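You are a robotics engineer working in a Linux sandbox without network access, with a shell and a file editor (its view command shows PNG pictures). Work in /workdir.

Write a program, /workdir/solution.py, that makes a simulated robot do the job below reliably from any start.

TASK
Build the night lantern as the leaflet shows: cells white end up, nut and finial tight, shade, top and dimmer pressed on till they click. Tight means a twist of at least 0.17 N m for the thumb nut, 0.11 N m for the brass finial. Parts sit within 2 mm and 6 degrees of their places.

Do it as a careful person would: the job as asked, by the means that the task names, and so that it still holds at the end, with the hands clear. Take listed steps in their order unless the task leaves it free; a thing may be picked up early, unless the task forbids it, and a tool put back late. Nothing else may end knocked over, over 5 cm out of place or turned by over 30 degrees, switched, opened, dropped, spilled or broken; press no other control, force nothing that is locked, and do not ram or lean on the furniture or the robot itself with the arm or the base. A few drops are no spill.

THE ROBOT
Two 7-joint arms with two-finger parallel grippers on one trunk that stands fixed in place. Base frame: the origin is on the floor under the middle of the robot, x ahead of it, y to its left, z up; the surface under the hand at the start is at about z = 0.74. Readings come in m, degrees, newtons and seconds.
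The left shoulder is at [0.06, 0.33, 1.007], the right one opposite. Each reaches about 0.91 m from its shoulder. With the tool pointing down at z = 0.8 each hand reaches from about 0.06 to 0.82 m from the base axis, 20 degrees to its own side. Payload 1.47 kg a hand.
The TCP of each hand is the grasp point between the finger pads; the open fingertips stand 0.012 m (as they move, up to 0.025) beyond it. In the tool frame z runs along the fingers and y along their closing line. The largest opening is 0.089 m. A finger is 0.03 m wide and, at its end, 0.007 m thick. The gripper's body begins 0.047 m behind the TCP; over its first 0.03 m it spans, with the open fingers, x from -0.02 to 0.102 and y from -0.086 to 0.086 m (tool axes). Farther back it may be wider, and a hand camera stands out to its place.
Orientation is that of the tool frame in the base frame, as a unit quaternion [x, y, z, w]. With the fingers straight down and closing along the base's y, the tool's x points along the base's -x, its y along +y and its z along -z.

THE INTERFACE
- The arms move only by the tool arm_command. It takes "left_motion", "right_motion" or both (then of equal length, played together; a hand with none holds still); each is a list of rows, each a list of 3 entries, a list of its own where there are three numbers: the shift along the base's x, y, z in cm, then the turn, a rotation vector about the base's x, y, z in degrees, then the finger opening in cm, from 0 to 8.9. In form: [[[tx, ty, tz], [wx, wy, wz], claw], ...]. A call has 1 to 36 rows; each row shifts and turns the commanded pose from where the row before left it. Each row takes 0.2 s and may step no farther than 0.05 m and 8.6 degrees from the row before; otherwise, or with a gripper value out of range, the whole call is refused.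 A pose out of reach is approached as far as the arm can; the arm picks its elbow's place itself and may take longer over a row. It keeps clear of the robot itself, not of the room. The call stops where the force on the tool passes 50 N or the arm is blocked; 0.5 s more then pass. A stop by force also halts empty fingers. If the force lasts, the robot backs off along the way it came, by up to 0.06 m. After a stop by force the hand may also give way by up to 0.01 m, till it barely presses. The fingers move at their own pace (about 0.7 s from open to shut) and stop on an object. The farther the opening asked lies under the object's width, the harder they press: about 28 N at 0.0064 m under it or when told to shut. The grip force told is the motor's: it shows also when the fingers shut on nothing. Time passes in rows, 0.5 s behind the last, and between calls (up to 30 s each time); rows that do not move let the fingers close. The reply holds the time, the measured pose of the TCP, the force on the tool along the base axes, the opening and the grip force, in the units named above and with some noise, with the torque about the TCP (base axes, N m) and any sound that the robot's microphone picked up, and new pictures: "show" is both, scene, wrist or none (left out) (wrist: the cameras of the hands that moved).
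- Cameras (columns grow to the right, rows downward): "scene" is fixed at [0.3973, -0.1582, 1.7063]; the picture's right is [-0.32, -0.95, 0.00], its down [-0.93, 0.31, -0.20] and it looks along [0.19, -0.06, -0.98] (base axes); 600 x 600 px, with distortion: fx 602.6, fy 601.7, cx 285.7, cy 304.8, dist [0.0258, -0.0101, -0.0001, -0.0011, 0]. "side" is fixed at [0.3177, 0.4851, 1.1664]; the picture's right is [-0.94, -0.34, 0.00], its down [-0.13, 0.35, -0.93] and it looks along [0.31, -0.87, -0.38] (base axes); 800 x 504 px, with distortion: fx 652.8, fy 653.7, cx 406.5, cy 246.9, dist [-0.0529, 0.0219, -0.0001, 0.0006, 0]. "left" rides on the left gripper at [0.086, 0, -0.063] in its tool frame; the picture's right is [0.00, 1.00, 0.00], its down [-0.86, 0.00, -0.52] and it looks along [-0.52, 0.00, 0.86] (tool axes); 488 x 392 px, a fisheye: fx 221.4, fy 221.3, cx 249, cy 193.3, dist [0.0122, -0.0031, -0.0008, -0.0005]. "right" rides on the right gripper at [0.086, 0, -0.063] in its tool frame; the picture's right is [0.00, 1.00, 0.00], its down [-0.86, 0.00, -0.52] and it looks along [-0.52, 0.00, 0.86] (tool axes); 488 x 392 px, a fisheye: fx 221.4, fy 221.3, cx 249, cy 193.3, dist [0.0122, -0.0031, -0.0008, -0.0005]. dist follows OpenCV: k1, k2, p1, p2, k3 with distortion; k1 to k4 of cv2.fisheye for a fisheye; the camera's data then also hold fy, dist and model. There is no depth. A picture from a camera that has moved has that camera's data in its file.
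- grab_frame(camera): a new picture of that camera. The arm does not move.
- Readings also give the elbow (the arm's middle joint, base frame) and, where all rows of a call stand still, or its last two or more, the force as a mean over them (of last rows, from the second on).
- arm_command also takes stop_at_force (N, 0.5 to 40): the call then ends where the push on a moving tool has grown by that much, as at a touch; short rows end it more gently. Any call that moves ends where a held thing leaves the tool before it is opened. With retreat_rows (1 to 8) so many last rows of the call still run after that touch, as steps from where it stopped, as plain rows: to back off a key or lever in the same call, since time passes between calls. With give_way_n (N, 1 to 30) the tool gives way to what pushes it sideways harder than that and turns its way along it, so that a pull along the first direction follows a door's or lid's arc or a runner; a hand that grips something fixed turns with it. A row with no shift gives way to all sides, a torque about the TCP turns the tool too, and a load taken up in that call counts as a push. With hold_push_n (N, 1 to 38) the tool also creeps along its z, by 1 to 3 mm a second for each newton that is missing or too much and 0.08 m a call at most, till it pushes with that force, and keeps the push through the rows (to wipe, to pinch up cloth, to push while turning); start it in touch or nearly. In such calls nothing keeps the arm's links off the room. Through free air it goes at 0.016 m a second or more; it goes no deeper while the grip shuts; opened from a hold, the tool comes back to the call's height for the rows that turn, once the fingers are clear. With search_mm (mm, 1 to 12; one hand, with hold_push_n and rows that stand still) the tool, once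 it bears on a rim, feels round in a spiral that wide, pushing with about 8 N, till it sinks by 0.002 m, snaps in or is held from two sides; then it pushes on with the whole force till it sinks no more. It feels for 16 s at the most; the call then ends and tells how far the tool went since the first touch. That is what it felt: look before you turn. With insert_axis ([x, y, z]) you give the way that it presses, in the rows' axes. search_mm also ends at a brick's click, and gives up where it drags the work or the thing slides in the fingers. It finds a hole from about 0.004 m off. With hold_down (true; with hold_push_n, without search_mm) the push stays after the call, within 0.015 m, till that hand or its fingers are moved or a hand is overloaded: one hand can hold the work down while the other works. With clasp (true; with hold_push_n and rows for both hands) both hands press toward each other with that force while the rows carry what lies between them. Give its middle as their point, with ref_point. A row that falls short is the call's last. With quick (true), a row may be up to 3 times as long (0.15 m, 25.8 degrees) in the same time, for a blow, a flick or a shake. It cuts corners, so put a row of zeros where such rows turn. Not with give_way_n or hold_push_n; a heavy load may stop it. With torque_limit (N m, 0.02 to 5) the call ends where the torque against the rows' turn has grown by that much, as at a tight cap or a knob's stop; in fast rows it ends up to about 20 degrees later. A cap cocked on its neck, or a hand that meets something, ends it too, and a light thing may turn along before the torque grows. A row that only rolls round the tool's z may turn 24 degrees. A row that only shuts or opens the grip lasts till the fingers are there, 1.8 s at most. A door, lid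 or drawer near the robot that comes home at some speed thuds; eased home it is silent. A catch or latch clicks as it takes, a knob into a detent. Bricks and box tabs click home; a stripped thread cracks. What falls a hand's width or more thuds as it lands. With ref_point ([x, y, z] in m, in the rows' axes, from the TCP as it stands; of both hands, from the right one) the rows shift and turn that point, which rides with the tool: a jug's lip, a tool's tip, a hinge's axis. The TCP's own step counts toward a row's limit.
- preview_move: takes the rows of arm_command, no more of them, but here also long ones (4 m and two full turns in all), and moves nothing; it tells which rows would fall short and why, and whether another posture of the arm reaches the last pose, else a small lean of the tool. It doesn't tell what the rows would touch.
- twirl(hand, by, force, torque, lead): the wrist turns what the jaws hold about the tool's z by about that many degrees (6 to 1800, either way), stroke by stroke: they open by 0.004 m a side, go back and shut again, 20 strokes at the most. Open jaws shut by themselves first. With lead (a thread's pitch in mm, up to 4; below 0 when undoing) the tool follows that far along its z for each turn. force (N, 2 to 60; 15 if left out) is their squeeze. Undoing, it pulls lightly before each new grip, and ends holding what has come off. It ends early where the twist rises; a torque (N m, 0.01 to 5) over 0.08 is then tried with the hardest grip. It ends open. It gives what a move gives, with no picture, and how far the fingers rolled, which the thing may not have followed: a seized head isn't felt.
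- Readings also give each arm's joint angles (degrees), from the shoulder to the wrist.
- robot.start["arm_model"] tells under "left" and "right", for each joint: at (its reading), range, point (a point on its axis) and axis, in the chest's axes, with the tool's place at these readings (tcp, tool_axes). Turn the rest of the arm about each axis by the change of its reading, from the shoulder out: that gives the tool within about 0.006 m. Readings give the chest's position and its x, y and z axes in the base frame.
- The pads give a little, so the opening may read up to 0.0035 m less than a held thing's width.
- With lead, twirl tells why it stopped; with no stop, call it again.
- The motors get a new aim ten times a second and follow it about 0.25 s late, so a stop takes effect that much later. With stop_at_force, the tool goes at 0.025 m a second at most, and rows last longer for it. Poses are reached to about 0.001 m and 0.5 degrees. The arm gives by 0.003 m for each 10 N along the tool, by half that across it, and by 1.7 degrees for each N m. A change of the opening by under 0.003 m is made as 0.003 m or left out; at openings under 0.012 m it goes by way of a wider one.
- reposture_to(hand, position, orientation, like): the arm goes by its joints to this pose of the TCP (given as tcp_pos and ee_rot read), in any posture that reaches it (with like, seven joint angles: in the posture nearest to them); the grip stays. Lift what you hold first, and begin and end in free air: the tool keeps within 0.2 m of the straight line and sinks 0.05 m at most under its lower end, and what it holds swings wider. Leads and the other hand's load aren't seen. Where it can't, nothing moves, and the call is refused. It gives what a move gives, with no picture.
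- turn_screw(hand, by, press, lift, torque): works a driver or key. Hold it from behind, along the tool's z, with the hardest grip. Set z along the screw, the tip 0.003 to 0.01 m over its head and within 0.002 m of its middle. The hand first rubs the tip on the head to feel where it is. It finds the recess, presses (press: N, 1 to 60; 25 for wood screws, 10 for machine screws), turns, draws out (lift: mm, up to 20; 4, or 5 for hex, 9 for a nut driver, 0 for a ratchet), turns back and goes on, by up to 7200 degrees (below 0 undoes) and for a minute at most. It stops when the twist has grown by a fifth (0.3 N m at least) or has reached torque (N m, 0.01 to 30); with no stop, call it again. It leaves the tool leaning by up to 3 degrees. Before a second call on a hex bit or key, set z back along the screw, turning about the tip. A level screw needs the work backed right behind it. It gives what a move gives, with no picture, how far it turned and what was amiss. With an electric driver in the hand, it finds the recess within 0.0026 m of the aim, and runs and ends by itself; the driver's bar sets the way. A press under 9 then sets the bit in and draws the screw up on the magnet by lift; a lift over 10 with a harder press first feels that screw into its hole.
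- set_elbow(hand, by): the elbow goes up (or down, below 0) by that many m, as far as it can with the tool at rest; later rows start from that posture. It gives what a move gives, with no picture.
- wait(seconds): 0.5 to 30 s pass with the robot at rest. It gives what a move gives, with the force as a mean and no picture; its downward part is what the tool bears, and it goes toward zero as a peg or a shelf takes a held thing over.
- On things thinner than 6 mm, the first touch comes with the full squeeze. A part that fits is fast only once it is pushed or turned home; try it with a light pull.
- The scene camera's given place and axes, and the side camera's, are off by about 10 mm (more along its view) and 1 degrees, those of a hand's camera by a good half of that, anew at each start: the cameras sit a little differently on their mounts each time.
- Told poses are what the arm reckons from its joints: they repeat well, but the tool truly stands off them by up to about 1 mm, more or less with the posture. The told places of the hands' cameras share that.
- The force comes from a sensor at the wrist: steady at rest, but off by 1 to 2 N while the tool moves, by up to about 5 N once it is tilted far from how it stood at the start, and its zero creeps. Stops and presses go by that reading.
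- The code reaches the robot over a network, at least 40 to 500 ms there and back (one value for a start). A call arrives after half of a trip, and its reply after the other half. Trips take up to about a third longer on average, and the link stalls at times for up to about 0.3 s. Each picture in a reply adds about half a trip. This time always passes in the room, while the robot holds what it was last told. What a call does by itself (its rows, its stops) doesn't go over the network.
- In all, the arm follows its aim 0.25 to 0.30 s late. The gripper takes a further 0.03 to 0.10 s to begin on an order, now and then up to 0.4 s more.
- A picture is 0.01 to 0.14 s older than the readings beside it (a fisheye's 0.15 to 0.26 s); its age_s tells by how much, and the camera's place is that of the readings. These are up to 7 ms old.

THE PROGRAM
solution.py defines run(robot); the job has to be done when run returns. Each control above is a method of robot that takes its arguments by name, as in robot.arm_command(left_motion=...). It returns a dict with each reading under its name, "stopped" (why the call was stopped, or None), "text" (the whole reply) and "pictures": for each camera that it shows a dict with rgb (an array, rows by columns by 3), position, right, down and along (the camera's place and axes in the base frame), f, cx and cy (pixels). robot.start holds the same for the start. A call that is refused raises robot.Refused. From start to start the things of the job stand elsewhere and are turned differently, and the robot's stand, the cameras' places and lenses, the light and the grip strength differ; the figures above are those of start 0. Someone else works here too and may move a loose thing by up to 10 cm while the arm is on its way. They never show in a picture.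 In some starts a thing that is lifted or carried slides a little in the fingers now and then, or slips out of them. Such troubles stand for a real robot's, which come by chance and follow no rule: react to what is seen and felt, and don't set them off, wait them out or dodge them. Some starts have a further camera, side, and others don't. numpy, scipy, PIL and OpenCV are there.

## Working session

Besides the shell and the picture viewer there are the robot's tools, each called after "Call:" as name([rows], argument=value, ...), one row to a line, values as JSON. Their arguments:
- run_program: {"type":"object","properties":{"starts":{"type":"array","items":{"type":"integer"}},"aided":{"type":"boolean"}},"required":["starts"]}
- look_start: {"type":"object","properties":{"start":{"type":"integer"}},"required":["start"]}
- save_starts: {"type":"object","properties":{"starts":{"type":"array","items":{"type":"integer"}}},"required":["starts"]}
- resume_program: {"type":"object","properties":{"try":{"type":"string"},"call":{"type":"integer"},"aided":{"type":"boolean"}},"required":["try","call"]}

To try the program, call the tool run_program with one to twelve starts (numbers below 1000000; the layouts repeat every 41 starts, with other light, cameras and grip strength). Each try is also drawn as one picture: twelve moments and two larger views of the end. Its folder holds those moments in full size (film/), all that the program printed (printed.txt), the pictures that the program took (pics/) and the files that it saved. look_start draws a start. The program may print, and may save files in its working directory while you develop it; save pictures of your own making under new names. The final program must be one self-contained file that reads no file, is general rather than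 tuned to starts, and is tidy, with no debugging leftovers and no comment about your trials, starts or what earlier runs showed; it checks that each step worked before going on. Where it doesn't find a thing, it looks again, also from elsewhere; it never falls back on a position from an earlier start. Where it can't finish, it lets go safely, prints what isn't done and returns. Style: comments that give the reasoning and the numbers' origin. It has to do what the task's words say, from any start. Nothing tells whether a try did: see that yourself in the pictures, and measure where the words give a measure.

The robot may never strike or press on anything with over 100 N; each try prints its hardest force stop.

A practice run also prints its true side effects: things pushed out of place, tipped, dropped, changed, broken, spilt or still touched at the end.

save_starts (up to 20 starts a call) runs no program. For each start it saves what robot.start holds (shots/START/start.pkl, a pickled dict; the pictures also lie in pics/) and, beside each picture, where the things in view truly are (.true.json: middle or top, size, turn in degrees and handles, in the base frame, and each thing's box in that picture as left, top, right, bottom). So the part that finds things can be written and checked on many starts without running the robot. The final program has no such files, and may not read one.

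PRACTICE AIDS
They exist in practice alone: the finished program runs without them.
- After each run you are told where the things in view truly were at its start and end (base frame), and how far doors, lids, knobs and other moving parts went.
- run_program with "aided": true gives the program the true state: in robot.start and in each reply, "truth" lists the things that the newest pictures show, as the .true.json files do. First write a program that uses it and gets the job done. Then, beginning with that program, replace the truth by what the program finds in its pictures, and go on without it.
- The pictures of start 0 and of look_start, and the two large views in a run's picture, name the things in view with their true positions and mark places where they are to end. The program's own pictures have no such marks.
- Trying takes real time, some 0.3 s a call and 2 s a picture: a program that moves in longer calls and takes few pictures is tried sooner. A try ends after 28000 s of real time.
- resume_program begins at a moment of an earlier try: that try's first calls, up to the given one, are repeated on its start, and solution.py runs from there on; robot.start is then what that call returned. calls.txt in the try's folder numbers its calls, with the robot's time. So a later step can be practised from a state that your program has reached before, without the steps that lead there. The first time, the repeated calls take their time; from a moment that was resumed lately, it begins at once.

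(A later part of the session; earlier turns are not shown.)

View /workdir/view/a.png

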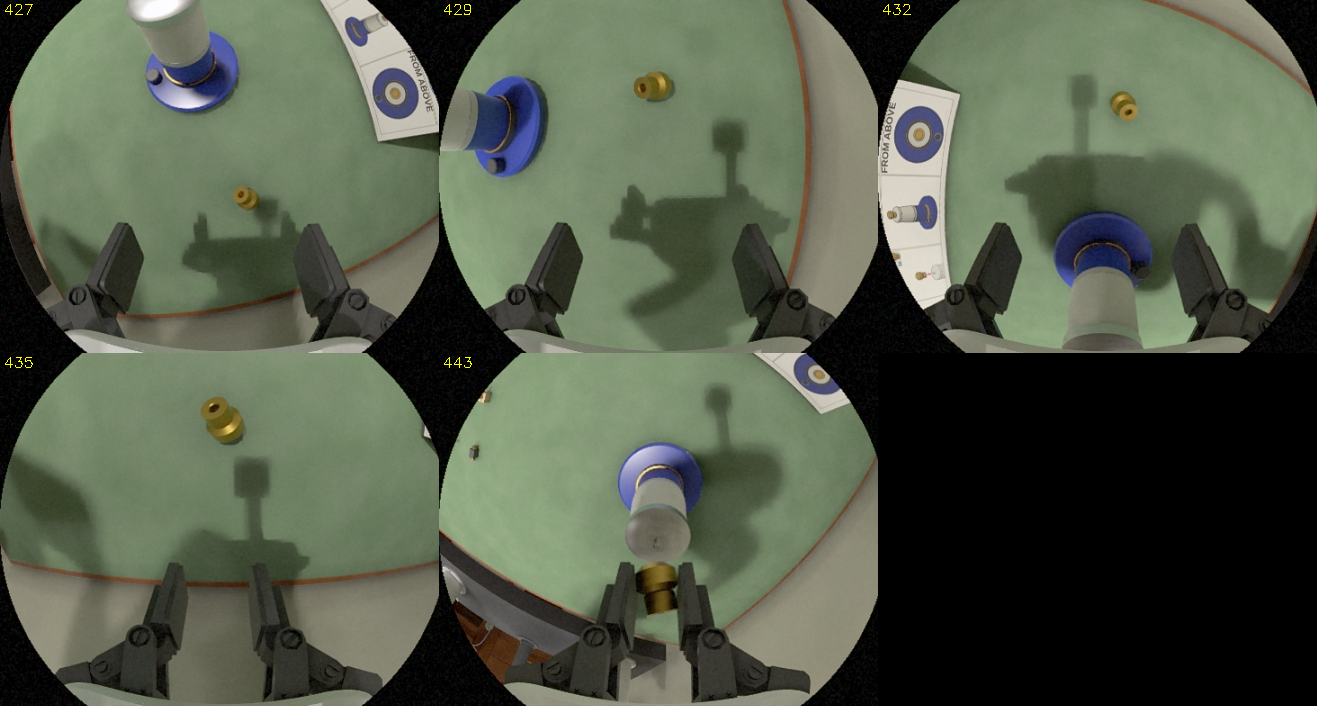

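```bash
cd /workdir; ls; wc -l src/*; cat src/a_head* src/c_shape* src/c2_parts*
```

```text
dev
pics
runs
shots
solution.py
src
start0
view
   47 src/a_head.py
   68 src/c2_parts.py
  144 src/c_shape.py
  162 src/d_view.py
  163 src/e_fit.py
  109 src/f_find.py
  110 src/g_room.py
  132 src/h_arm.py
  261 src/i_motion.py
  198 src/j_survey.py
  160 src/k_handle.py
  338 src/l_build.py
 1892 total
from contextlib import suppress
from functools import cached_property
from itertools import islice, product
from typing import NamedTuple

import numpy as np
import cv2
from scipy.optimize import linear_sum_assignment
from scipy.spatial.transform import Rotation

MM = 1e-3
UP = np.array([0.0, 0.0, 1.0])
TABLE_Z = 0.74  # told height of the table; the camera fit is tied to it


def unit(v):
    return v / (np.linalg.norm(v, axis=-1, keepdims=True) + 1e-12)


def turn(rotvec):
    """Rotation matrix of a rotation vector in radians."""
    return cv2.Rodrigues(np.asarray(rotvec, float))[0]


def about_z(degrees):
    return turn(UP * np.radians(degrees))


def rotvec_of(matrix):
    return Rotation.from_matrix(matrix).as_rotvec()


def wrap(degrees, period=360.0):
    return (degrees + period / 2) % period - period / 2


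def bearing(v):
    return float(np.degrees(np.arctan2(v[1], v[0])))


def heading(degrees):
    return about_z(degrees)[:, 0]


def angle_between(a, b):
    return float(np.degrees(np.arccos(np.clip(unit(a) @ unit(b), -1, 1))))


class Solid:
    """A body of revolution about an upright axis through `at` (mm).

    `outline` is its half section as (radius, height) in mm, running outward along the
    bottom, up the outside and back over the top. A third entry 0 marks a corner that
    shows no edge. A hollow solid is a hole cut out of the others."""
    CELL = 0.25 * MM  # grid of the inside test

    def __init__(self, outline, at=(0, 0, 0), hollow=False):
        self.outline = outline
        self.points = np.array([p[:2] for p in outline], float) * MM
        self.rings = [q for p, q in zip(outline, self.points) if p[0] > 0 and len(p) == 2]
        self.at = np.array(at, float) * MM
        self.hollow = hollow
        columns, rows = (self.points.max(0) / self.CELL).astype(int) + 8
        mask = np.zeros((rows + 4, columns), np.uint8)
        corners = np.round((self.points / self.CELL + [0, 4]) * 16).astype(np.int32)
        cv2.fillPoly(mask, [corners], 1, shift=4)
        # Half a millimetre is shaved off, so that a ray that only grazes is not hidden.
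        shave = cv2.dilate if hollow else cv2.erode
        self.mask = shave(mask, np.ones((5, 5), np.uint8)) > 0

    def contains(self, points):
        r = np.hypot(points[..., 0] - self.at[0], points[..., 1] - self.at[1])
        column = np.minimum(r / self.CELL + 0.5, self.mask.shape[1] - 1).astype(int)
        row = np.clip((points[..., 2] - self.at[2]) / self.CELL + 4.5, 0, self.mask.shape[0] - 1).astype(int)
        return self.mask[row, column]

    def edges(self, eye, spacing):
        """Points and tangents of the rims and of the outline as seen from `eye`."""
        points, tangents = [], []
        for r, z in self.rings:
            a = np.linspace(0, 2 * np.pi, max(12, int(2 * np.pi * r / spacing)), endpoint=False)
            points.append(np.c_[r * np.cos(a), r * np.sin(a), np.full(len(a), z)])
            tangents.append(np.c_[-np.sin(a), np.cos(a), np.zeros(len(a))])
        eye = eye - self.at
        for (r0, z0), (r1, z1) in zip(self.points, self.points[1:]):
            if self.hollow or z1 - z0 < 3 * MM or r0 == 0:
                continue
            # The two lines of a cone along which the rays from the eye graze it.
            c = (r0 + (r1 - r0) / (z1 - z0) * (eye[2] - z0)) / (np.hypot(*eye[:2]) + 1e-9)
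            if abs(c) > 0.9:
                continue
            count = max(1, int((z1 - z0) / spacing))
            s = (np.arange(count)[:, None] + 0.5) / count
            for a in np.arctan2(eye[1], eye[0]) + np.array([1, -1]) * np.arccos(c):
                low = np.array([r0 * np.cos(a), r0 * np.sin(a), z0])
                high = np.array([r1 * np.cos(a), r1 * np.sin(a), z1])
                points.append(low + s * (high - low))
                tangents.append(np.tile(unit(high - low), (count, 1)))
        if not points:
            return np.zeros((0, 3)), np.zeros((0, 3))
        return np.vstack(points) + self.at, np.vstack(tangents)


class Shape:
    """A part's form: solids with a common origin in the middle of its underside."""

    def __init__(self, *solids):
        self.solids = solids
        self.radius = max(s.points[:, 0].max() + np.hypot(*s.at[:2]) for s in solids)
        self.height = max(s.points[:, 1].max() + s.at[2] for s in solids)
        self.skin = np.vstack([s.edges(UP, 4 * MM)[0] for s in solids])  # points round its rims

    @cached_property
    def faces(self):
        """Points all over its main body, off the edges."""
        outline = self.solids[0].points
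        rings = np.vstack([np.linspace(a, b, 3 + int(np.linalg.norm(b - a) / (5 * MM)))[1:-1]
                           for a, b in zip(outline, np.roll(outline, -1, axis=0)) if a[0] or b[0]])
        return np.array([heading(a) * r + UP * z for r, z in rings for a in range(0, 360, 15)])

    def contains(self, points):
        inside = np.zeros(points.shape[:-1], bool)
        for solid in self.solids:
            inside = inside & ~solid.contains(points) if solid.hollow else inside | solid.contains(points)
        return inside

    def edges(self, eye, spacing):
        found = [s.edges(eye, spacing) for s in self.solids]
        return np.vstack([f[0] for f in found]), np.vstack([f[1] for f in found])


class Thing:
    """A shape at a pose in the base frame."""

    def __init__(self, name, position, rotation=None, shape=None):
        self.name = name
        self.shape = shape or SHAPES[name]
        self.position = np.array(position, float)
        self.rotation = np.eye(3) if rotation is None else np.array(rotation, float)

    @property
    def axis(self):
        return self.rotation[:, 2]

    @property
    def middle(self):
        return self.position + self.axis * self.shape.height / 2

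    @property
    def bound(self):
        return np.hypot(self.shape.radius, self.shape.height / 2)

    @property
    def tilt(self):
        return angle_between(self.axis, UP)

    def copy(self):
        return Thing(self.name, self.position, self.rotation, self.shape)

    def local(self, points):
        return (points - self.position) @ self.rotation

    def placed(self, points):
        return points @ self.rotation.T + self.position

    def move(self, step):
        """Shift by step[:3] and turn about the middle by step[3:]."""
        middle = self.middle
        self.rotation = turn(step[3:]) @ self.rotation
        self.position = middle + step[:3] - self.axis * self.shape.height / 2

    def hides(self, points, eye):
        """Which of the points this thing hides from the eye."""
        ray = unit(eye - points)
        along = np.einsum("ij,ij->i", self.middle - points, ray)
        miss = np.linalg.norm(points + ray * along[:, None] - self.middle, axis=1)
        near = (miss < self.bound) & (along > -self.bound)
        hidden = np.zeros(len(points), bool)
        if near.any():
            steps = np.arange(-self.bound, self.bound, 1.2 * MM)  # the thinnest wall is 2.4 mm
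            t = np.clip(along[near, None] + steps, 0.6 * MM, np.linalg.norm(eye - points[near], axis=1)[:, None])
            walk = self.local(points[near])[:, None] + t[..., None] * (ray[near] @ self.rotation)[:, None]
            hidden[near] = self.shape.contains(walk).any(1)
        return hidden


def gap(a, b):
    """The room between two upright things, seen from above."""
    return float(np.hypot(*(a.middle - b.middle)[:2]) - a.shape.radius - b.shape.radius)



# The kit. Outer sizes are the parts' own; rims, bores and steps were measured from
# pictures at close range and are good to about 0.2 mm.
def tube(inner, outer, height):
    return Shape(Solid([(inner, 0), (outer, 0), (outer, height), (inner, height)]))


PIN = heading(-90) * 44.0  # the dimmer's pin on the foot, mm
SOCKETS = [heading(90 + 120 * k) * 12.1 for k in range(3)]  # one lies opposite the pin
SHAPES = {
    "foot": Shape(Solid([(0, 0), (56, 0), (56, 13), (53, 16), (22.8, 16), (22.8, 34.7), (2.6, 35, 0), (2.6, 87), (0, 87)]),
                  Solid([(0, 15), (2.4, 15, 0), (2.4, 22.5), (0, 22.5)], PIN),
                  *(Solid([(0, 17), (7.75, 17, 0), (7.75, 35.2), (7.75, 36, 0), (0, 36)], at, hollow=True) for at in SOCKETS)),
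    "pin": Shape(Solid([(0, 0), (2.4, 0, 0), (2.4, 6.5), (0, 6.5)])),
    "socket": Shape(Solid([(7.75, 0, 0), (7.75, 0.1)])),  # its rim alone
    "cell": Shape(Solid([(0, 0), (7.2, 0), (7.2, 38.4), (7.2, 48.9), (2.7, 48.9, 0), (2.7, 50.2), (0, 50.2)])),
    "barrel": tube(23.4, 26.8, 52),
    "dimmer": Shape(Solid([(0, 0), (8.4, 0), (8.4, 14.3), (0, 15)])),
    "collar": tube(27.4, 30, 11.9),
    "plate": Shape(Solid([(3.4, 0), (27, 0), (27, 8.3), (22.4, 8), (22.6, 13.7), (20, 13.6), (19.9, 8.2), (3.4, 8)])),
    "nut": Shape(Solid([(3.6, 0), (7, 0), (7, 6, 0), (12.3, 6), (12.3, 15.8), (3.6, 16)])),
    "filter": tube(15.9, 18.85, 34),
    "shade": Shape(Solid([(23.2, 0), (27, 0), (26.3, 18, 0), (25, 36, 0), (23.6, 52), (20.05, 52)])),
    "top": Shape(Solid([(0, 0), (19.7, 0), (19.7, 6, 0), (25, 6), (25, 14), (15, 17, 0), (2.3, 18.5, 0), (2.3, 26), (0, 26)])),
    "finial": Shape(Solid([(0, 0), (9, 0), (9, 12, 0), (12.5, 15.3), (12.5, 23.9), (8, 28.2), (0, 28.2)])),
}
# How far a part's axis can lean when it has fallen and come to rest, from the faces of its hull.
# The plain tubes are the same both ways up.
RESTS = {"cell": (90,), "barrel": (90,), "dimmer": (90, 180), "collar": (90,), "plate": (180,), "nut": (48, 90, 180),
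         "filter": (90,), "shade": (93.5, 180), "top": (152,), "finial": (75, 90, 180)}


def resting(name, spot, tilt, toward):
    """A part on the table with its middle over the spot and its axis leaning toward a bearing."""
    thing = Thing(name, spot, about_z(toward) @ turn([0, np.radians(tilt), 0]))
    thing.position += spot - thing.middle
    thing.position[2] += TABLE_Z - thing.placed(thing.shape.skin)[:, 2].min()
    return thing


class Fit(NamedTuple):
    """How a part is held and how it goes on."""
    width: float  # between the fingers
    tips: float  # the fingertips above its underside
    lowest: float  # any lower, they would meet the lantern or the part the palm
    highest: float  # any higher, they would not hold it
    entry: float  # its underside above the foot's, where it would strike a rim if it were off
    seat: float  # the same where it belongs
    onto: str  # the part that guides it
    finish: str


FITS = {name: Fit(*np.multiply(sizes, MM), onto, finish) for name, *sizes, onto, finish in [
    ("foot", 45.6, 21, 18, 28, 0, 0, "", ""),
    ("cell", 14.4, 34, 22, 42, 35, 16, "foot", "lower"),
    ("barrel", 53.6, 32, 22, 44, 35, 16, "foot", "lower"),
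    ("dimmer", 16.8, 4, 3, 8, 22.5, 16, "foot", "press"),
    ("collar", 60.0, 2, 1, 6, 68, 16, "barrel", "let fall"),
    ("plate", 53.6, 2, 0, 4, 87, 68, "foot", "lower"),
    ("nut", 24.2, 8, 6, 11, 87, 77, "foot", "screw"),
    ("filter", 37.7, 16, 8, 27, 82, 77, "plate", "lower"),
    ("shade", 48.5, 36, 26, 43, 82, 77, "plate", "press"),
    ("top", 49.7, 6.5, 3, 9, 129, 123, "shade", "press"),
    ("finial", 24.8, 13, 5, 19, 150, 141, "top", "screw")]}
# The leaflet's order, with each part's place on the foot (mm).
STEPS = ([("cell", socket) for socket in SOCKETS] + [("barrel", np.zeros(3)), ("dimmer", PIN)]
         + [(name, np.zeros(3)) for name in ("collar", "plate", "nut", "filter", "shade", "top", "finial")])
```

```bash
cd /workdir; cat src/d_view* src/e_fit*
```

```text
def tip_reach(opening):
    """How far the fingertips stand beyond the TCP.

    The fingers swing on links; a link of 55 mm gives the told 12 mm when open and 25 mm
    at the most."""
    return np.sqrt(0.055 ** 2 - (opening / 2 - 0.009) ** 2) - 0.030


def finger_boxes(opening):
    """The fingers as boxes (low corner, high corner) in the tool frame."""
    half, tip = opening / 2, tip_reach(opening)
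    one_side = [((-0.015, half, tip - 0.045), (0.015, half + 0.007, tip)),  # pad
                ((-0.015, half, tip - 0.062), (0.015, half + 0.013, tip - 0.008)),  # its back
                ((-0.018, half, -0.075), (0.018, half + 0.030, tip - 0.045))]  # links
    boxes = np.array(one_side)
    mirrored = boxes * [1, -1, 1]
    mirrored[:, :, 1] = mirrored[:, ::-1, 1].copy()
    return np.concatenate([boxes, mirrored])


MAT = np.array([70.0, 90.0, 58.0])  # the mat's red, green and blue where it is well lit
SHADED_MAT = np.array([18.0, 24.0, 12.5])  # and under the arm, where only the room's warmer light gets
# The parts' colours, as shares of red, green and blue. Any grey counts as white, dark grey as black too.
TINTS = {"white": (0.35, 0.345, 0.305), "blue": (0.18, 0.24, 0.58), "green": (0.21, 0.57, 0.22),
         "brass": (0.52, 0.38, 0.10), "black": (0.35, 0.345, 0.305)}


class View:
    """A picture with its camera.

    `mount` is the camera's error as shift and turn in its own axes. All views of one
    camera share the array, so that they follow when it is fitted anew. `hand` is the tool's
    (position, axes, opening) for a camera that rides on a gripper."""

    def __init__(self, picture, mount, hand=None):
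        self.picture, self.mount, self.hand = picture, mount, hand
        self.told_position = np.array(picture["position"], float)
        self.told_axes = np.array([picture["right"], picture["down"], picture["along"]], float).T
        self.fisheye = picture.get("model") == "fisheye"
        self.focal = np.array([picture["f"], picture.get("fy", picture["f"])])
        self.centre = np.array([picture["cx"], picture["cy"]])
        self.dist = np.array(picture.get("dist", np.zeros(5)), float)
        self.rgb = np.asarray(picture["rgb"], np.float32)
        # Edges are taken relative to the brightness round them, so that one in the hand's
        # shadow counts like one in the light; the offset keeps dark grain from counting.
        self.tone = cv2.GaussianBlur(self.rgb, (0, 0), 0.6) + 25

    @property
    def eye(self):
        return self.told_position + self.told_axes @ self.mount[:3]

    @property
    def axes(self):
        return self.told_axes @ turn(self.mount[3:])

    def pixels(self, points):
        c = (points - self.eye) @ self.axes
        k = self.dist
        if self.fisheye:
            r = np.hypot(c[..., 0], c[..., 1]) + 1e-12
            t = np.arctan2(r, c[..., 2])
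            bent = t * np.polyval([k[3], k[2], k[1], k[0], 1], t * t)
            flat = c[..., :2] * (bent / r)[..., None]
        else:
            x, y = (c[..., i] / np.maximum(c[..., 2], 1e-3) for i in (0, 1))
            r2 = np.minimum(x * x + y * y, 1.0)
            radial = np.polyval([k[4], k[1], k[0], 1], r2)
            flat = np.stack([x * radial + 2 * k[2] * x * y + k[3] * (r2 + 2 * x * x),
                             y * radial + k[2] * (r2 + 2 * y * y) + 2 * k[3] * x * y], -1)
        return flat * self.focal + self.centre

    def rays(self, pixels):
        pixels = np.asarray(pixels, float).reshape(-1, 1, 2)
        matrix = np.array([[self.focal[0], 0, self.centre[0]], [0, self.focal[1], self.centre[1]], [0, 0, 1]])
        undistort = cv2.fisheye.undistortPoints if self.fisheye else cv2.undistortPoints
        flat = undistort(pixels, matrix, self.dist).reshape(-1, 2)
        return np.c_[flat, np.ones(len(flat))] @ self.axes.T

    def on_plane(self, pixels, z):
        """Where the rays through the pixels meet the level plane at height z."""
        rays = self.rays(pixels)
        return self.eye + rays * ((z - self.eye[2]) / np.minimum(rays[:, 2], -1e-3))[:, None]

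    def in_frame(self, pixels, margin=4):
        rows, columns = self.rgb.shape[:2]
        inside = (pixels > margin).all(-1) & (pixels < [columns - 1 - margin, rows - 1 - margin]).all(-1)
        if self.fisheye:  # the image circle is as wide as the picture
            inside &= np.linalg.norm(pixels - self.centre, axis=-1) < columns / 2 - 8 - margin
        return inside

    def behind_hand(self, points, margin=1.0 * MM):
        """Which points the camera's own gripper hides."""
        if self.hand is None:
            return np.zeros(len(points), bool)
        position, axes, opening = self.hand
        boxes = np.concatenate([finger_boxes(opening), [((-0.04, -0.06, -0.2), (0.02, 0.06, -0.043))]])
        start = (self.eye - position) @ axes
        ray = ((points - self.eye) @ axes)[:, None] + 1e-12
        a, b = (boxes[:, 0] - margin - start) / ray, (boxes[:, 1] + margin - start) / ray
        enter, leave = np.minimum(a, b).max(-1), np.maximum(a, b).min(-1)
        return ((enter < leave) & (enter < 1) & (leave > 0)).any(1)

    def shows(self, points, things=()):
        """Which points are in the picture and hidden neither by the hand nor by the things."""
        seen = self.in_frame(self.pixels(points)) & ~self.behind_hand(points)
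        for thing in things:
            seen[seen] = ~thing.hides(points[seen], self.eye)
        return seen

    def scale_at(self, point):
        """Metres to a pixel."""
        return np.linalg.norm(point - self.eye) / self.focal[0]

    def sample(self, image, pixels, mode=cv2.INTER_LINEAR):
        grid = pixels.reshape(len(pixels), -1, 2).astype(np.float32)
        values = cv2.remap(image, grid, None, mode, borderMode=cv2.BORDER_REPLICATE)
        return values.reshape(pixels.shape[:-1] + image.shape[2:])

    @cached_property
    def clear(self):
        """The part of the picture that shows the room, not the hand or the lens's rim."""
        rows, columns = self.rgb.shape[:2]
        pixels = np.stack(np.meshgrid(np.arange(1.5, columns, 4), np.arange(1.5, rows, 4)), -1)
        hidden = self.behind_hand(self.eye + self.rays(pixels), margin=3 * MM).reshape(pixels.shape[:2])
        return cv2.resize(np.float32(self.in_frame(pixels) & ~hidden), (columns, rows))

    @cached_property
    def colours(self):
        """The picture with the light's colour and strength taken out, as the mat shows them."""
        rgb = cv2.GaussianBlur(self.rgb, (0, 0), 0.8)
        red, green, blue = cv2.split(rgb)
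        mat = rgb[(green > 1.12 * red) & (green > 1.15 * blue) & (green > 15)]
        lit = mat[mat[:, 1] >= np.median(mat[:, 1])] if len(mat) > 100 else MAT[None]
        return rgb * np.float32(MAT / np.median(lit, axis=0))

    @cached_property
    def trust(self):
        """How much each pixel's colour counts: little in the arm's shadow, where grain drowns it."""
        light = cv2.dilate(cv2.blur(self.colours[..., 1], (7, 7)), np.ones((21, 21), np.uint8)) / MAT[1]
        return np.float32(np.clip(light, 0.4, 1) ** 2 * self.clear)

    @cached_property
    def mat(self):
        """Where the picture surely shows the mat: within 0.07 rad of its hue, and not too dark to tell."""
        hue, light = unit(self.colours), self.colours[..., 1]
        lit = (hue @ unit(MAT) > np.cos(0.06)) & (light > 20)
        shaded = (hue @ unit(SHADED_MAT) > np.cos(0.07)) & (light > 14) & (light < 45)
        return np.float32(lit | shaded) * self.clear

    @cached_property
    def tints(self):
        """For each pixel and tint, how far its colour has gone from the mat's toward that tint (0 to 1)."""
        mat = MAT / MAT.sum()
        away = (self.colours + 10 * mat) / (self.colours.sum(-1, keepdims=True) + 10) - mat  # dark grain counts as mat
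        ways = np.array(list(TINTS.values())) - mat
        share = away @ ways.T / (ways ** 2).sum(1)
        tints = np.float32(np.clip(2 * share - 0.4, 0, 1) * (unit(away) @ unit(ways).T > 0.85))
        tints[..., -1] *= np.clip((140 - self.colours[..., 1]) / 40, 0, 1)  # the dimmer is no brighter than 105
        return tints



EDGE_HALF = 0.035  # slope of the tone, per pixel, at which an edge counts half


def saturate(slope):
    return slope / (slope + EDGE_HALF)


def disc_of(radius):
    """The whole-numbered points within a radius."""
    span = np.arange(-round(radius), round(radius) + 1.0)
    points = np.stack(np.meshgrid(span, span), -1).reshape(-1, 2)
    return points[np.linalg.norm(points, axis=1) <= radius + 0.5]


def robust_step(jacobian, residuals, weights, spreads, scales):
    """Least squares with a prior (`spreads`), heeding ever less what is off by more than the scale."""
    step = np.zeros(len(spreads))
    for scale in scales:
        w = weights / (1 + ((residuals - jacobian @ step) / scale) ** 2) ** 2
        step = np.linalg.solve((jacobian.T * w) @ jacobian + np.diag(np.power(spreads, -2.0)), (jacobian.T * w) @ residuals)
    return step


class Outline:
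    """The edges of a thing that a view shows, with their normals in the picture."""

    def __init__(self, view, thing, others=(), spacing=2.5):
        self.view, self.thing = view, thing
        points, tangents = thing.shape.edges(thing.local(view.eye), spacing * view.scale_at(thing.middle))
        seen = view.shows(thing.placed(points), [thing, *others])
        self.local, tangents = points[seen], tangents[seen] @ thing.rotation.T
        self.count = len(self.local)
        self.pixels = view.pixels(self.points)
        self.along = unit(view.pixels(self.points + tangents * 0.1 * MM) - self.pixels)
        self.normals = self.along[:, ::-1] * [1, -1]

    @property
    def points(self):
        return self.thing.placed(self.local)

    def contrast(self, shifts):
        """Mean edge strength across the outline, less that along it, for shifts in pixels."""
        view = self.view
        at = self.pixels[:, None] + shifts
        total = 0
        for sign, way in ((1, self.normals), (-1, self.along)):
            step = 0.8 * way[:, None]
            ahead, behind = view.sample(view.tone, at + step), view.sample(view.tone, at - step)
            slope = (ahead - behind) / (0.8 * (ahead + behind))
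            total = total + sign * saturate(np.linalg.norm(slope, axis=-1))
        return total.mean(0)

    def slide(self, reach):
        """Lay the outline where it fits the picture best, up to `reach` pixels away."""
        shifts = disc_of(reach)
        self.pixels = self.pixels + shifts[np.argmax(self.contrast(shifts))]

    def measure(self, reach):
        """Find the picture's edge next to each point, to a fraction of a pixel."""
        offsets = np.arange(-reach - 1, reach + 1.01, 0.5)
        line = self.pixels[:, None] + offsets[:, None] * self.normals[:, None]
        tone = sum(self.view.sample(self.view.tone, line + s * self.along[:, None], cv2.INTER_CUBIC)
                   for s in (-1.0, 0.0, 1.0)) / 3
        slope = np.linalg.norm((tone[:, 2:] - tone[:, :-2]) / tone.mean(1, keepdims=True), axis=-1)
        left, mid, right = slope[:, :-2], slope[:, 1:-1], slope[:, 2:]
        offsets = offsets[2:-2]
        merit = saturate(mid) * ((mid >= left) & (mid > right)) * np.exp(-0.5 * (offsets / reach) ** 2)
        rows, best = np.arange(self.count), merit.argmax(1)
        a, b, c = left[rows, best], mid[rows, best], right[rows, best]
        offset = offsets[best] + np.clip(0.25 * (a - c) / np.minimum(a - 2 * b + c, -1e-9), -0.25, 0.25)
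        self.found = self.pixels + offset[:, None] * self.normals
        self.weights = saturate(b) ** 2 * (merit[rows, best] > 0)

    def residuals(self):
        return np.einsum("ij,ij->i", self.found - self.view.pixels(self.points), self.normals)

    def slopes(self):
        """Pixels across each edge for a metre that its point moves along x, y and z."""
        moved = self.view.pixels(self.points[:, None] + np.eye(3) * 1e-5) - self.view.pixels(self.points)[:, None]
        return np.einsum("ikj,ij->ik", moved, self.normals) / 1e-5


# What a fit may change: rows of (shift, turn) in the base frame.
ON_TABLE = np.eye(6)[[0, 1]]
ON_TABLE_TURNING = np.eye(6)[[0, 1, 5]]


def outlines_of(thing, views, others=(), spacing=2.5):
    """The thing's outlines in the views that show enough of it from near enough."""
    near = (v for v in views if np.linalg.norm(v.eye - thing.middle) < 0.42)
    others = [t for t in others if t is not thing]
    return [o for o in (Outline(v, thing, others, spacing) for v in near) if o.count >= 8]


def snap(thing, views, steps, others=()):
    """Move the thing by that one of the small steps (shift, turn) which lays it best on the views' edges.

    Returns their mean contrast there."""
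    total, outlines = np.zeros(len(steps)), outlines_of(thing, views, others, spacing=4.0)
    if not outlines:
        return 0.0
    for outline in outlines:
        points = outline.points[:, None]
        moved = points + steps[:, :3] + np.cross(steps[:, 3:], points - thing.middle)
        total += outline.count * outline.contrast(outline.view.pixels(moved) - outline.pixels[:, None])
    thing.move(steps[np.argmax(total)])
    return float(total.max() / sum(outline.count for outline in outlines))


def slides(reach):
    """Steps of a millimetre on the level, out to a reach."""
    return disc_of(reach / MM) * MM @ ON_TABLE


def refine(thing, views, freedom=ON_TABLE, others=(), reaches=(2.5, 1.5, 1.5)):
    """Fit the thing's pose to the edges in the views; returns their mean contrast."""
    outlines = []
    for reach in reaches:
        outlines = outlines_of(thing, views, others)
        if not outlines:
            return 0.0
        for outline in outlines:
            outline.measure(reach)
        slopes = np.vstack([o.slopes() for o in outlines])
        levers = np.vstack([o.points for o in outlines]) - thing.middle
        jacobian = np.c_[slopes, np.cross(levers, slopes)] @ freedom.T
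        residuals = np.concatenate([o.residuals() for o in outlines])
        weights = np.concatenate([o.weights for o in outlines])
        spreads = np.abs(freedom) @ ([0.01] * 3 + [0.2] * 3)  # a weak pull holds what the edges leave open
        step = robust_step(jacobian, residuals, weights, spreads, reach * np.array([1.0, 0.7, 0.5, 0.5]))
        thing.move(step @ freedom)
    return float(np.average([o.contrast(np.zeros((1, 2)))[0] for o in outlines], weights=[o.count for o in outlines]))


def calibrate(views, things, slack=0.0):
    """One round of fitting the camera's mount and the things' places on the table together.

    With a slack (m), each outline is first sought that far from where it is expected."""
    size = 6 + 3 * len(things) + 3 * len(views)
    jacobians, outlines = [], []
    for i, thing in enumerate(things):
        for outline in outlines_of(thing, views, things):
            view = outline.view
            if slack:
                outline.slide(slack / view.scale_at(thing.middle))
            outline.measure(2.0)
            slopes, jacobian = outline.slopes(), np.zeros((outline.count, size))
            jacobian[:, :6] = -np.c_[slopes @ view.told_axes, np.cross(outline.points - view.eye, slopes) @ view.axes]
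            jacobian[:, 6 + 3 * i:][:, :3] = np.c_[slopes[:, :2], np.cross(outline.points - thing.middle, slopes)[:, 2]]
            jacobian[:, 6 + 3 * (len(things) + views.index(view)):][:, :3] = -slopes  # the arm's own error there
            jacobians.append(jacobian)
            outlines.append(outline)
    if not outlines:
        return
    spreads = np.r_[[0.01] * 3, [0.003 if slack else 0.01] * 3, [0.01, 0.01, 0.1] * len(things), [0.3 * MM] * 3 * len(views)]
    step = robust_step(np.vstack(jacobians), np.concatenate([o.residuals() for o in outlines]),
                       np.concatenate([o.weights for o in outlines]), spreads, np.geomspace(2 + 2 * slack / MM, 1, 8))
    views[0].mount += step[:6]
    for i, thing in enumerate(things):
        thing.move(step[6 + 3 * i:][:3] @ ON_TABLE_TURNING)
```

```bash
cd /workdir; cat src/f_find* src/g_room*
```

```text
LEVELS = (7 * MM, 22 * MM, 44 * MM)
# Each part's tint at these heights.
COATS = {"foot": ["blue"], "cell": ["green", "green", "white"], "barrel": ["blue"] * 3, "dimmer": ["black"],
         "collar": ["brass"], "plate": ["white"], "nut": ["brass"], "filter": ["brass"] * 2, "shade": ["white"] * 3,
         "top": ["white"], "finial": ["brass"] * 2}


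def coat_share(thing, views, others):
    """How much of what the views show of the thing has its colour (0 to 1)."""
    faces, coats = thing.shape.faces, COATS[thing.name]
    levels = np.abs(faces[:, 2:] - LEVELS[:len(coats)]).argmin(1)
    tints = np.array([list(TINTS).index(coat) for coat in coats])[levels]
    coated, weight = 0.0, 1e-6
    for view in views:
        seen = view.shows(thing.placed(faces), [thing, *others])
        if seen.any():
            pixels = view.pixels(thing.placed(faces[seen]))
            trust = view.sample(view.trust, pixels)
            coated += trust @ view.sample(view.tints, pixels)[np.arange(seen.sum()), tints[seen]]
            weight += trust.sum()
    return float(coated / weight)


class Search:
    """Finds parts that stand on the mat: by colour where they may be, by their edges whether they are."""

    def __init__(self, room, views):
        self.room, self.views = room, views
        self.maps = []  # per level, the mean tint that the views show at each spot
        for level in LEVELS:
            grid, tints, weights = room.grid(TABLE_Z + level), 0, 0.02
            for view in views:
                pixels = view.pixels(grid)
                weight = view.sample(view.trust, pixels) * np.exp(-(np.linalg.norm(grid - view.eye, axis=-1) / 0.4) ** 6)
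                tints, weights = tints + view.sample(view.tints, pixels) * weight[..., None], weights + weight[..., None]
            self.maps.append(np.float32(tints / weights))

    def likeness(self, name):
        """For each spot: how much of the part's tint lies where the part would be, less that round it."""
        shape, cell = SHAPES[name], self.room.CELL
        span = np.arange(-int(shape.radius / cell) - 7, int(shape.radius / cell) + 8) * cell
        x, y = np.meshgrid(span, span)

        def mean(level, tint, mask):
            return cv2.filter2D(self.maps[level][..., list(TINTS).index(tint)], -1, np.float32(mask / mask.sum()))
        inside = [mean(i, tint, shape.contains(np.stack([x, y, np.full_like(x, LEVELS[i])], -1))) for i, tint in enumerate(COATS[name])]
        halo = np.abs(np.hypot(x, y) - shape.radius - 9 * MM) < 4 * MM
        return np.mean(inside, axis=0) - mean(0, COATS[name][0], halo)

    def best_spots(self, likeness, radius, count, least):
        """The spots on the mat where a likeness peaks, with its values."""
        grid, likeness = self.room.grid(), likeness * self.room.likely(radius)
        for _ in range(count):
            best = np.unravel_index(np.argmax(likeness), likeness.shape)
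            if likeness[best] < least:
                return
            yield grid[best], float(likeness[best])
            likeness[np.linalg.norm(grid - grid[best], axis=-1) < radius + 10 * MM] = 0

    def peaks(self, name, count):
        """Where the part may stand."""
        return [(Thing(name, spot), value) for spot, value in self.best_spots(self.likeness(name), SHAPES[name].radius, count, 0.15)]

    def blobs(self, name, count):
        """Where the part may lie, whichever way: patches of its tint that no known thing explains."""
        room, shape = self.room, SHAPES[name]
        tint = self.maps[0][..., list(TINTS).index(COATS[name][0])].copy()
        for thing in room.things:
            tint[np.linalg.norm((room.grid() - thing.middle)[..., :2], axis=-1) < thing.shape.radius + 6 * MM] = 0
        size = np.hypot(shape.radius, shape.height / 2)
        near, wide = (cv2.GaussianBlur(tint, (0, 0), share * size / room.CELL) for share in (0.5, 1.5))
        return [spot for spot, _ in self.best_spots(near - 2 * wide, size, count, 0.02)]

    def parts(self, names, taken=()):
        """The best match of the named parts to spots that no taken thing stands on; what is not found is left out."""
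        spots, found = [], {}
        for name in dict.fromkeys(names):
            for thing, likeness in self.peaks(name, names.count(name) + 7):
                if any(gap(thing, t) < -4 * MM for t in taken):
                    continue
                snap(thing, self.views, slides(5 * MM))
                score = refine(thing, self.views, others=taken) * likeness ** 0.5
                if score < 0.16:  # true parts score 0.18 to 0.4, other things up to 0.14
                    continue
                spot = next((i for i, t in enumerate(spots) if gap(thing, t) < 0), len(spots))
                spots += [thing] * (spot == len(spots))
                found[name, spot] = max(found.get((name, spot), (0, None)), (score, thing), key=lambda f: f[0])
        # Plate and top, nut and finial are alike; each fits its own spot better than the other does.
        scores = np.array([[found.get((name, i), (0,))[0] for i in range(len(spots))] for name in names])
        pairs = zip(*linear_sum_assignment(scores, maximize=True))
        return [found[names[row], spot][1] for row, spot in pairs if scores[row, spot] > 0]




def best_rest(name, spot, views, others, axis):
    """The way of standing or lying near a spot that fits close pictures best, and its merit.

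    Where both ends of a lying part look alike, it is taken to point the way that `axis` does."""
    fits = []
    for tilt in (0, *RESTS.get(name, ())):
        part = resting(name, spot, tilt, 0)
        turns = np.arange(0, 360, np.degrees(2 * MM / part.bound)) if tilt % 180 else [0]  # its ends move by 2 mm
        poses = [resting(name, spot, tilt, toward) for toward in turns]
        poses.sort(key=lambda pose: -snap(pose, views, slides(10 * MM), others))
        for pose in poses[:6]:
            contrast = refine(pose, views, ON_TABLE_TURNING, others) * (1 + 0.1 * pose.axis[:2] @ axis[:2])
            fits.append((contrast * coat_share(pose, views, others) ** 0.5, pose))
    return max(fits, key=lambda fit: fit[0])

class Room:
    """What the arms must keep clear of: the wall, and a height map of the table."""
    CELL = 2 * MM
    X = np.arange(0.2, 1.1, CELL)  # covers what either hand can reach
    Y = np.arange(-0.75, 0.5, CELL)

    def __init__(self):
        self.wall = self.front = None  # y of the wall on the right, x of the mat's near edge
        self.clutter = np.zeros((len(self.X), len(self.Y)), np.float32)  # all that is no lantern part
        self.mat = self.clutter > 0  # where the bare mat has been seen
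        self.foreign = None  # where things lie that are known to belong to others
        self.things = []
        # A loose thing may have been moved unseen, so the hand travels as if the tallest stood everywhere.
        self.tallest = SHAPES["foot"].height
        self.unsure = []  # what may be there and has not been looked at yet
        self.nearer = 0.0  # by how much the wall was felt to be nearer than it looks
        self.maps = {}  # the height maps last asked for

    @property
    def middle(self):
        """The middle of the clear part of the mat, between the wall, the leaflet and the other kit."""
        return np.array([self.front + 0.355, self.wall + 0.34, TABLE_Z])

    def grid(self, z=TABLE_Z):
        return np.stack(np.broadcast_arrays(self.X[:, None], self.Y, z), -1)

    def cells(self, points):
        return (np.clip(np.round((points[..., 0] - self.X[0]) / self.CELL), 0, len(self.X) - 1).astype(int),
                np.clip(np.round((points[..., 1] - self.Y[0]) / self.CELL), 0, len(self.Y) - 1).astype(int))

    def chart(self, views, doubt=0.0):
        """Map the wall and the clutter: what no view has shown as mat is taken to be in the way.

        `doubt` is the error of a camera that has not been fitted yet; what it shows is not kept."""
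        mat, grid = self.mat.copy(), self.grid()
        for view in views:
            steep = unit(view.eye - grid)[..., 2] > 0.5  # flatter rays magnify the camera's error
            mat |= (view.sample(view.mat, view.pixels(grid)) > 0.5) & steep
        mat = cv2.morphologyEx(np.uint8(mat), cv2.MORPH_OPEN, np.ones((3, 3), np.uint8))
        _, labels, stats, _ = cv2.connectedComponentsWithStats(mat)
        mat = labels == 1 + np.argmax(stats[1:, cv2.CC_STAT_AREA])
        if not doubt:
            self.mat = mat
        # Things hide bits of the mat's edges, so an edge is where the outermost quarter of it lies.
        right = np.percentile(self.Y[mat.argmax(1)][mat.any(1)], 25)
        self.front = np.percentile(self.X[mat.argmax(0)][mat.any(0)], 25)
        self.wall = right - 0.013 + doubt + self.nearer  # a wooden rim lies between mat and wall
        self.block(~mat & (self.X[:, None] > self.front + 0.01) & (self.Y > right + 0.006))

    def block(self, blocked):
        """Give the clutter its heights, which are not measured.

        The leaflets lean back at 54 degrees up to 0.27 m; the other kit's small things are under 0.07 m."""
        depth = self.X[:, None] - np.maximum.accumulate(np.where(blocked, 0, self.X[:, None]))
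        self.clutter = np.float32(np.clip(1.5 * depth, 0.07, 0.28) * blocked)
        self.maps = {}

    def likely(self, radius):
        """How likely each spot is to hold a lantern part of this radius (0 to 1).

        It would have mostly bare mat round it, as a leaflet's edge has not. The clear part of
        the mat reaches 0.34 m from its middle; beyond that the other kit begins."""
        span = np.arange(-radius - 0.03, radius + 0.03, self.CELL)
        ring = np.abs(np.hypot(span[:, None], span) - radius - 0.018) < 0.01
        apart = cv2.filter2D(np.float32(self.clutter == 0), -1, np.float32(ring / ring.sum())) > 0.6
        apart &= (self.Y > self.wall - 0.02) & (self.X[:, None] > self.front)
        if self.foreign is not None:
            apart &= ~self.foreign
        return apart * np.exp(-(np.linalg.norm(self.grid() - self.middle, axis=-1) / 0.42) ** 8)

    def explain(self, things):
        """Take known things, and the bits of mat that they hide, out of the clutter."""
        self.things = things
        blocked = np.uint8(self.clutter > 0)
        for thing in things:
            blocked[np.linalg.norm((self.grid() - thing.middle)[..., :2], axis=-1) < thing.bound + 0.01] = 0
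        self.block(cv2.morphologyEx(blocked, cv2.MORPH_OPEN, np.ones((3, 3), np.uint8)) > 0)

    def stamped(self, things):
        """The height map with the things in it, drawn as piles of discs from the bottom up."""
        discs = []
        for thing in things:
            tilt, toward = np.radians(thing.tilt), bearing(thing.axis)
            for solid in (s for s in thing.shape.solids if not s.hollow):
                for a, b in zip(solid.points, solid.points[1:]):
                    for r, z in np.linspace(a, b, 2 + int(abs(b[1] - a[1]) / (4 * MM))):
                        x, y, z = thing.placed(solid.at + UP * z)
                        discs.append((z + r * np.sin(tilt) - TABLE_Z, y - self.Y[0], x - self.X[0],
                                      max(r * abs(np.cos(tilt)), min(r, 3 * MM)), r, toward))
        heights = np.zeros_like(self.clutter)
        for height, *sizes, toward in sorted(discs):
            column, row, short, long = (int(size / self.CELL * 16) for size in sizes)
            cv2.ellipse(heights, (column, row), (short, long), 90 - toward, 0, 360, float(height), -1, shift=4)
        return np.maximum(heights, self.clutter)

    def heights(self, margin, without=()):
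        """The height map with everything widened by the margin."""
        things, width = [t for t in self.things + self.unsure if t not in without], int(round(margin / self.CELL))
        key = width, *((t.shape, *t.position, *t.axis) for t in things)
        if key not in self.maps:
            disc = cv2.getStructuringElement(cv2.MORPH_ELLIPSE, (2 * width + 1,) * 2)
            heights = cv2.dilate(self.heights(0, without), disc) if width else self.stamped(things)
            self.maps = dict(list(self.maps.items())[-30:] + [(key, heights)])
        return self.maps[key]

    def headroom(self, points, margin, without=()):
        """How far the lowest of the points stays above what lies under it."""
        return float((points[:, 2] - TABLE_Z - self.heights(margin, without)[self.cells(points)]).min())
```

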